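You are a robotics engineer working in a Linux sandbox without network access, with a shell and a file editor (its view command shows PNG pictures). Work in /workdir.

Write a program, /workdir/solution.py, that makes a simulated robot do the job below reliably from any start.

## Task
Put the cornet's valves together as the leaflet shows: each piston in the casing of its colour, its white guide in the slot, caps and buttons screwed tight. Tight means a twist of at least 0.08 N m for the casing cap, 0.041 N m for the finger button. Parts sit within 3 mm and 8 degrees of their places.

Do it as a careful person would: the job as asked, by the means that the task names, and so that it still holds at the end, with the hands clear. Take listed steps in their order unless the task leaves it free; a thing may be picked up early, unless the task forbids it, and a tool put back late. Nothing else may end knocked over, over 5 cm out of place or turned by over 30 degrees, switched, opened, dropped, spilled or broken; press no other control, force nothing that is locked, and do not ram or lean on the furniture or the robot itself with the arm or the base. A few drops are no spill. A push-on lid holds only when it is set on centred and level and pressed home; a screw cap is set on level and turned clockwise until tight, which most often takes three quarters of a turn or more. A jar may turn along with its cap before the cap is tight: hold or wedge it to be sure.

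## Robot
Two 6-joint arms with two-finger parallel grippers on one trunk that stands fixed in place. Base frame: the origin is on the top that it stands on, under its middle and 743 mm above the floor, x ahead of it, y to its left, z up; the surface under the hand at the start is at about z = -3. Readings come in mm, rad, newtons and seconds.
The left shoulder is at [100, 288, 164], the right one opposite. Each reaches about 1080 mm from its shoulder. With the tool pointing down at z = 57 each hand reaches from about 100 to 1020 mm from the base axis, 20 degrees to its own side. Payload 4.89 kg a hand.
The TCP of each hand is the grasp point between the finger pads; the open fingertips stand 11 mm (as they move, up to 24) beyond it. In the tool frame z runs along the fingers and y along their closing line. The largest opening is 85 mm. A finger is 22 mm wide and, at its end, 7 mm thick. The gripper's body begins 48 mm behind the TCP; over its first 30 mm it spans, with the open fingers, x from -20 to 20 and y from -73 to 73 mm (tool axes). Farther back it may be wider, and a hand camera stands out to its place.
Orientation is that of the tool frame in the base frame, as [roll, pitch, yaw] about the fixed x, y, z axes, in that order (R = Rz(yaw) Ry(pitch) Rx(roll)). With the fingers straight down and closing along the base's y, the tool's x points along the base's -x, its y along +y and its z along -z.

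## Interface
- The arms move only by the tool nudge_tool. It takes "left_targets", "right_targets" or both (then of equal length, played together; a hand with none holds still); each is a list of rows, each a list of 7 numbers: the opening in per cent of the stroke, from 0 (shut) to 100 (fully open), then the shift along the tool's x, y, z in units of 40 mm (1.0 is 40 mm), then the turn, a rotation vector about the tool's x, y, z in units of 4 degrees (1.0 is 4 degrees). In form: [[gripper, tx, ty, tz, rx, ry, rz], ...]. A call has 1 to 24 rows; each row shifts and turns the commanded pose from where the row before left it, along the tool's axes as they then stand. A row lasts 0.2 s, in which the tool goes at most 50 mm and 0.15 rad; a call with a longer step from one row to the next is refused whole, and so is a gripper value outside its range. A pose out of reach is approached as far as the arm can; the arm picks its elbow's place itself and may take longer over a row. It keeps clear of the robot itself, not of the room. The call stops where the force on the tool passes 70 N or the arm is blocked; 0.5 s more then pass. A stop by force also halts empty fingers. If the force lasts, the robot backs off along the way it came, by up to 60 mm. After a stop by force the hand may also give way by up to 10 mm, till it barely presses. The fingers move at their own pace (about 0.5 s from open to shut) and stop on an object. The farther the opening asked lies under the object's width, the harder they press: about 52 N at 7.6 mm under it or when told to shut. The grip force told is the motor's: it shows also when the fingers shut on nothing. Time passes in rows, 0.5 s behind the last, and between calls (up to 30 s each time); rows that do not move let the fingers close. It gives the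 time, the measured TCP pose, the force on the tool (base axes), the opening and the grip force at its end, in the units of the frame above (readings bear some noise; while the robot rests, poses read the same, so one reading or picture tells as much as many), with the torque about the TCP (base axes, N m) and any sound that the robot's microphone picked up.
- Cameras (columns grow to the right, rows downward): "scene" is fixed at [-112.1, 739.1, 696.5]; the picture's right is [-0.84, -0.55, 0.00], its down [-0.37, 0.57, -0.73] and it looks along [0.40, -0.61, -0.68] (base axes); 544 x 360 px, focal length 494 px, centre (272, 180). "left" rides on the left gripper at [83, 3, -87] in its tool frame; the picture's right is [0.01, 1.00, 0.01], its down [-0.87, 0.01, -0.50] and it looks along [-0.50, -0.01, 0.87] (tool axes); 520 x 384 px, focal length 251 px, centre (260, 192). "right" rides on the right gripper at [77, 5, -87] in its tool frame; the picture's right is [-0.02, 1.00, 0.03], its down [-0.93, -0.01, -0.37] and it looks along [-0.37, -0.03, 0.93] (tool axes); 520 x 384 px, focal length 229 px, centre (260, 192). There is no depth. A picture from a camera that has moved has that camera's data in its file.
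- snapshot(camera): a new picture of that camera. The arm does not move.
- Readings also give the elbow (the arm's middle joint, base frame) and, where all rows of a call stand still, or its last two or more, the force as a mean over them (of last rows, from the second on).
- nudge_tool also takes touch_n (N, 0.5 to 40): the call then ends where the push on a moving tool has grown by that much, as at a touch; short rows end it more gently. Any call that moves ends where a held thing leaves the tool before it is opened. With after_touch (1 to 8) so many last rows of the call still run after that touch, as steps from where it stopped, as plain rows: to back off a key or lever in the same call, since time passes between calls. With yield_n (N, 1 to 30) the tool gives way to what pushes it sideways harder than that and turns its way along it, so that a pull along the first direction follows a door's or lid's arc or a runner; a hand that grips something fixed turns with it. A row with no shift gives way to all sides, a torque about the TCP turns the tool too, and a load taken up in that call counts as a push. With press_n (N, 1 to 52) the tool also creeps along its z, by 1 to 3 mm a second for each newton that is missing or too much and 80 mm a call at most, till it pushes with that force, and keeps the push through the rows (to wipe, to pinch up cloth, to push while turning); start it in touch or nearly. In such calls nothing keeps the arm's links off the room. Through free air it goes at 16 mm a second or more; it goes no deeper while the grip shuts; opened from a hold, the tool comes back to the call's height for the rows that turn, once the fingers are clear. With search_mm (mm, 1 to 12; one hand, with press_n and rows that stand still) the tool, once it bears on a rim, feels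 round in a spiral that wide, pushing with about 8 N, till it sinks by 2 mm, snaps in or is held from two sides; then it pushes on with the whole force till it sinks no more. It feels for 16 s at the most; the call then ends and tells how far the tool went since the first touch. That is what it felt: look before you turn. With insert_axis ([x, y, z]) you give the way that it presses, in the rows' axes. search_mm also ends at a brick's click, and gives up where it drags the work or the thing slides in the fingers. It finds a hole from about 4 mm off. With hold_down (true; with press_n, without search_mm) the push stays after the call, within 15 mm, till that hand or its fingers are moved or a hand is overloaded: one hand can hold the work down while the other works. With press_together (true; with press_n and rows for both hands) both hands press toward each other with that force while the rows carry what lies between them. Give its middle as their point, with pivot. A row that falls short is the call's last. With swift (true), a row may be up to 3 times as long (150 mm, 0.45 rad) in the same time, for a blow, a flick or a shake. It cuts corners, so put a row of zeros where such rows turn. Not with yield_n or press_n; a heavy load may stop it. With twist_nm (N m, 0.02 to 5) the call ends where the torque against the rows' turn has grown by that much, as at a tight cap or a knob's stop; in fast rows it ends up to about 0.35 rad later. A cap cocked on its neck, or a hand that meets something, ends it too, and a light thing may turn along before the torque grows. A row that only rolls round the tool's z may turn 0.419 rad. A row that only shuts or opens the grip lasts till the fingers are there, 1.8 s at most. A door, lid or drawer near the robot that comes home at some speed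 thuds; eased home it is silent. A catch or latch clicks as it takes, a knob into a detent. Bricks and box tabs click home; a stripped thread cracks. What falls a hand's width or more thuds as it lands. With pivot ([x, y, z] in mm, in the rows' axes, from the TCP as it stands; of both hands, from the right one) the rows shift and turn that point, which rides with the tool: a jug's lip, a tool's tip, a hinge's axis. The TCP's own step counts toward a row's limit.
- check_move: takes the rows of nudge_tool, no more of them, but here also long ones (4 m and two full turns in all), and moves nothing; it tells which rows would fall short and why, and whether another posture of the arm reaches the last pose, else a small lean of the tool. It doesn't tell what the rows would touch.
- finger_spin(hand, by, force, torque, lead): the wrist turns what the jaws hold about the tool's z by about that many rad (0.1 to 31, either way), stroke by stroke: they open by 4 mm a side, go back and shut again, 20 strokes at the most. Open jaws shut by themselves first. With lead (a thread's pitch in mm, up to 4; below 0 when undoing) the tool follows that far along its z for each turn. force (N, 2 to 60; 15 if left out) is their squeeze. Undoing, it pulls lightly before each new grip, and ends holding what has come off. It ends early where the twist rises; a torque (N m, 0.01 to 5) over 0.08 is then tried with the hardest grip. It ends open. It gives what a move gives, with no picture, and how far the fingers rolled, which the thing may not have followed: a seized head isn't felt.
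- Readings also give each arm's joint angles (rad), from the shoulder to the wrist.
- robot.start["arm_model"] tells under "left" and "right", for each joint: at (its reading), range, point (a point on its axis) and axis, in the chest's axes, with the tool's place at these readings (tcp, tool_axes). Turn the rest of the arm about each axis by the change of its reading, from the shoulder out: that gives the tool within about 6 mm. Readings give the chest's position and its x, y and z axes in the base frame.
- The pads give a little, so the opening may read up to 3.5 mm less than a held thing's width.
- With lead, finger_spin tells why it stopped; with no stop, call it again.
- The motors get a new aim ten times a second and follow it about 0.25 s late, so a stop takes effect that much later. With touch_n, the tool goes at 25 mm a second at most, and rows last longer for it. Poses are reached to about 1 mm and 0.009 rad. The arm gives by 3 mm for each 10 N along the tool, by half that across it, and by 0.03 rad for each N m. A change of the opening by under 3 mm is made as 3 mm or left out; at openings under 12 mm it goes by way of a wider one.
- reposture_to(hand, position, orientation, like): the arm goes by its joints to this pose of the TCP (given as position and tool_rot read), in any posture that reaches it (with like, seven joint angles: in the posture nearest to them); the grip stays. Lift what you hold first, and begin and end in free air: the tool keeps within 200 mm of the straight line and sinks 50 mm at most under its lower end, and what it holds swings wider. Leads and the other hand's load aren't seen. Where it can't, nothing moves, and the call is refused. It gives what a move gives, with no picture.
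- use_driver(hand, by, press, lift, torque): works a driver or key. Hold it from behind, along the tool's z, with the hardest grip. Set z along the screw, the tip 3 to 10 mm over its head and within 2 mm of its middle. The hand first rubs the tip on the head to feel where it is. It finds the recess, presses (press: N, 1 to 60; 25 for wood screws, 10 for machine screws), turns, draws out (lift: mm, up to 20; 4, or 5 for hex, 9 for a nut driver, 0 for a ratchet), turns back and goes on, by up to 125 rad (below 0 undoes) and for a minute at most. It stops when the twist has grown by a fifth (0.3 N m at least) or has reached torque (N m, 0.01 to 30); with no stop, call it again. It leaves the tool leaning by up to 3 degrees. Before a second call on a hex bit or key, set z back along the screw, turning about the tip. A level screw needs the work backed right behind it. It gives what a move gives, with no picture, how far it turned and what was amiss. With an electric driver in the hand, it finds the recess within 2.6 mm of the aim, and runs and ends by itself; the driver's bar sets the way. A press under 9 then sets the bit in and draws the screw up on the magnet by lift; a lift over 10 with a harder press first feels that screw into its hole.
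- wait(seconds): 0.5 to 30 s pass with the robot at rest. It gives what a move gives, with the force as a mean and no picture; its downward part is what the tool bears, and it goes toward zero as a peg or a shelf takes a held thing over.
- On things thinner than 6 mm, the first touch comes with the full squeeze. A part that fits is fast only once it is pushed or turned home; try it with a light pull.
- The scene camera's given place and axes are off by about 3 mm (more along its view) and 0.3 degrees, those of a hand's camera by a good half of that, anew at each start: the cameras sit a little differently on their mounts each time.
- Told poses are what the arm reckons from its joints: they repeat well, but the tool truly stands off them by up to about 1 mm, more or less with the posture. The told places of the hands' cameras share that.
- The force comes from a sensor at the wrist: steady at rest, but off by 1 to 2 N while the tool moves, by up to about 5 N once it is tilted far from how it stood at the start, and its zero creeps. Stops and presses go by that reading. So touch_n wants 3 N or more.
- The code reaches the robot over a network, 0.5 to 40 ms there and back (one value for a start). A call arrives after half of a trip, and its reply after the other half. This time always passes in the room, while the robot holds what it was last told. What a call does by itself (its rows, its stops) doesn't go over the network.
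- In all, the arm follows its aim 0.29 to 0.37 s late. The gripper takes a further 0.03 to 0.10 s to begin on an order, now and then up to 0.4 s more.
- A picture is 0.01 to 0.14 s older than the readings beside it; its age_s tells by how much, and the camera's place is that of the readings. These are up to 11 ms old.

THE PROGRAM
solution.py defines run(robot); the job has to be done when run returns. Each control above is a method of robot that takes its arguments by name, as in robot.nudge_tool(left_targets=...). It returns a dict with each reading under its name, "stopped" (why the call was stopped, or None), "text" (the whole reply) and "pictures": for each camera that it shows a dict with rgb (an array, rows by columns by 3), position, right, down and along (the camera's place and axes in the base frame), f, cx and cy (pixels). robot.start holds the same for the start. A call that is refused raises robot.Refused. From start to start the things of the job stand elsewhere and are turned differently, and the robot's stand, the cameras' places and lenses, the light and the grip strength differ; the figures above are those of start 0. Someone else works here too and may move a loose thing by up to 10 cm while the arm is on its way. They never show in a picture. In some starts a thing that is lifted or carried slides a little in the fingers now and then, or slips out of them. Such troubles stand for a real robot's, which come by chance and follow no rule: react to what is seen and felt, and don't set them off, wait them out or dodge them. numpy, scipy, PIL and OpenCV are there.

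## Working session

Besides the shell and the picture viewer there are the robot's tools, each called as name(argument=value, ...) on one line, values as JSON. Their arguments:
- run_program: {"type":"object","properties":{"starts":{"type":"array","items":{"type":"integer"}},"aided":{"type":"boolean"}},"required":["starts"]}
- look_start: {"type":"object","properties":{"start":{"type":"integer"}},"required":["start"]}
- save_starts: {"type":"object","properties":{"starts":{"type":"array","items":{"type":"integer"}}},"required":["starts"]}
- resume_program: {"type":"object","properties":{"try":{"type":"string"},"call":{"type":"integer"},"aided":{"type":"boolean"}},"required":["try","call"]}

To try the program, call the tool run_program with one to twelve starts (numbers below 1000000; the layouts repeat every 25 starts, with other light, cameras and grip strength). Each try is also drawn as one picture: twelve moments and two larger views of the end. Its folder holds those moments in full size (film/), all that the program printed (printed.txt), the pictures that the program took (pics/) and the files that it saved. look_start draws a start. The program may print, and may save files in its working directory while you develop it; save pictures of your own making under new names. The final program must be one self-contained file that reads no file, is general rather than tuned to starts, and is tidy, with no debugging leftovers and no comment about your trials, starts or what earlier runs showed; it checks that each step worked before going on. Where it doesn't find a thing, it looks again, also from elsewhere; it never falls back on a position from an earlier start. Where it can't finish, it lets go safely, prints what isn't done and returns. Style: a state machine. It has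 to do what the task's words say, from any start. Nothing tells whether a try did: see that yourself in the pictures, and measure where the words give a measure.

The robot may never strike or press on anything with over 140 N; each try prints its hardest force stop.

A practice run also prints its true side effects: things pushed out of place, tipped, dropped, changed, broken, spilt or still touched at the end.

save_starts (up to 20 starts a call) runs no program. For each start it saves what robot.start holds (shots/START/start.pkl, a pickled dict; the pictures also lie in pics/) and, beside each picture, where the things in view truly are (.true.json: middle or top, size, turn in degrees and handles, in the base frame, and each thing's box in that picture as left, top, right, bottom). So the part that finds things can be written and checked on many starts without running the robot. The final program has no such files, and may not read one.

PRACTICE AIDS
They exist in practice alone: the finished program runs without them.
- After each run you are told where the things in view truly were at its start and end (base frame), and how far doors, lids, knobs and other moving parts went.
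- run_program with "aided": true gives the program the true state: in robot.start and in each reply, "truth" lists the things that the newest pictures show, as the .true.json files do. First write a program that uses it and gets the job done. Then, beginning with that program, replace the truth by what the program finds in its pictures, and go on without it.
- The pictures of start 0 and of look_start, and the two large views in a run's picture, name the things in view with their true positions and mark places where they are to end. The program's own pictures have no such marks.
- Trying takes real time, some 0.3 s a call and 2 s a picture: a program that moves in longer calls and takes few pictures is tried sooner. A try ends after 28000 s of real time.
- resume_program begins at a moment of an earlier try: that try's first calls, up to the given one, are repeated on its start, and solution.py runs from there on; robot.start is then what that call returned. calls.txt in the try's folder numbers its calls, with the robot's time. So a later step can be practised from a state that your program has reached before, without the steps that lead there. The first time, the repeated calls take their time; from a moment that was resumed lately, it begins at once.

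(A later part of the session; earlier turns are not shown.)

View /workdir/dev/ends.png

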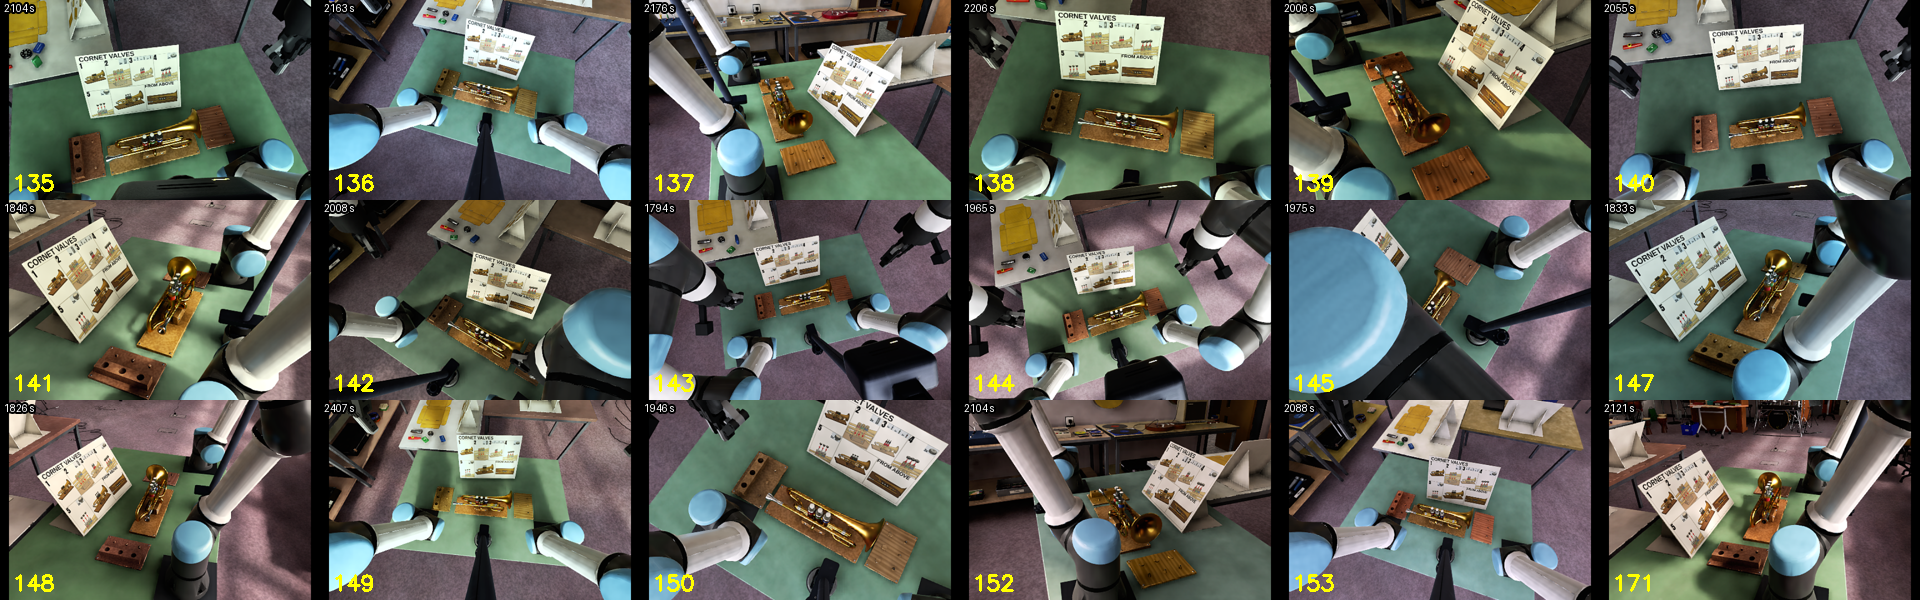

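View /workdir/runs/061_start145/film.png

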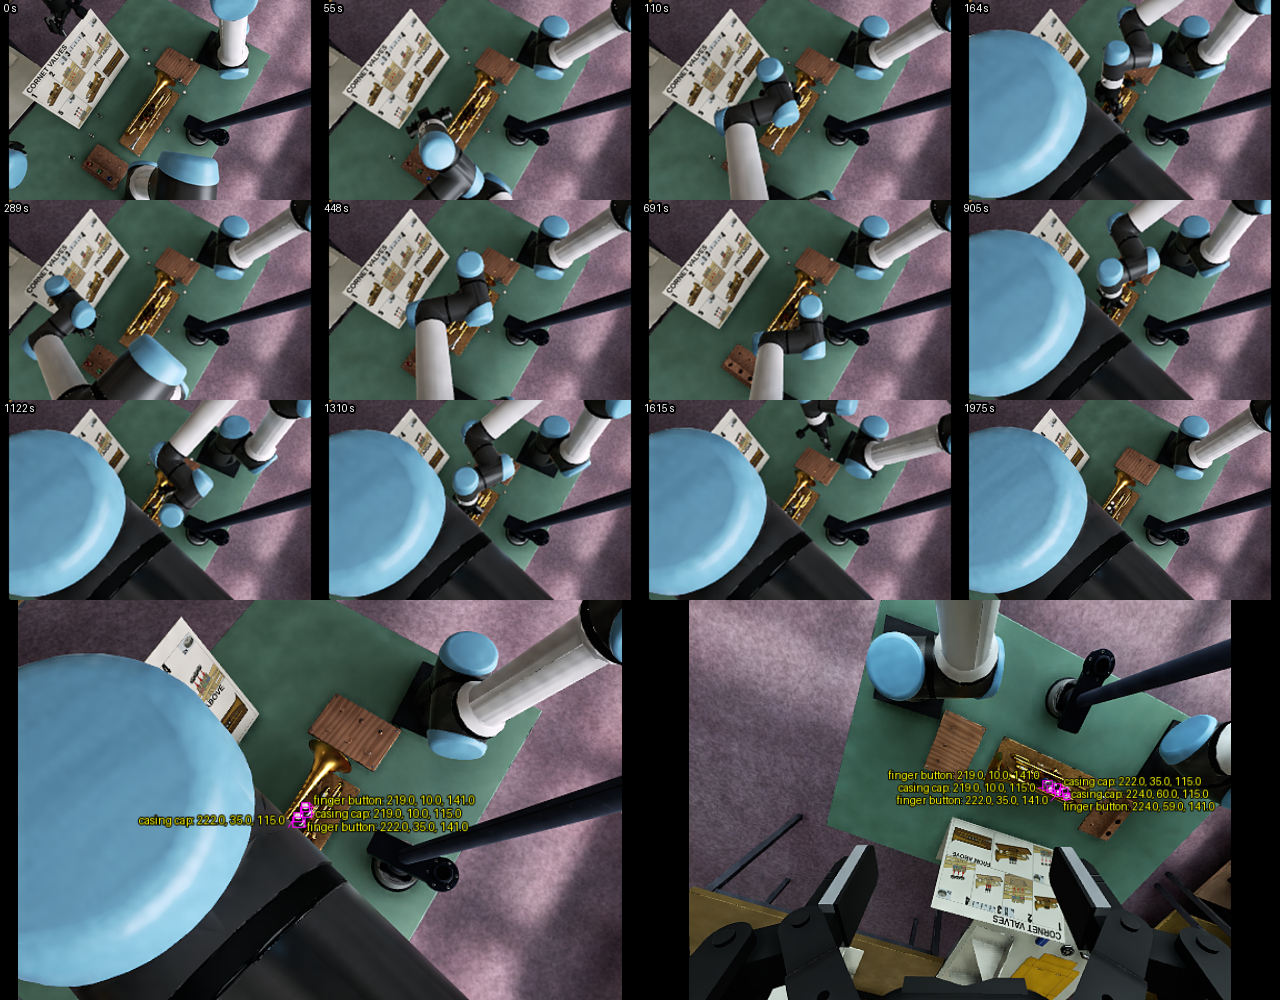

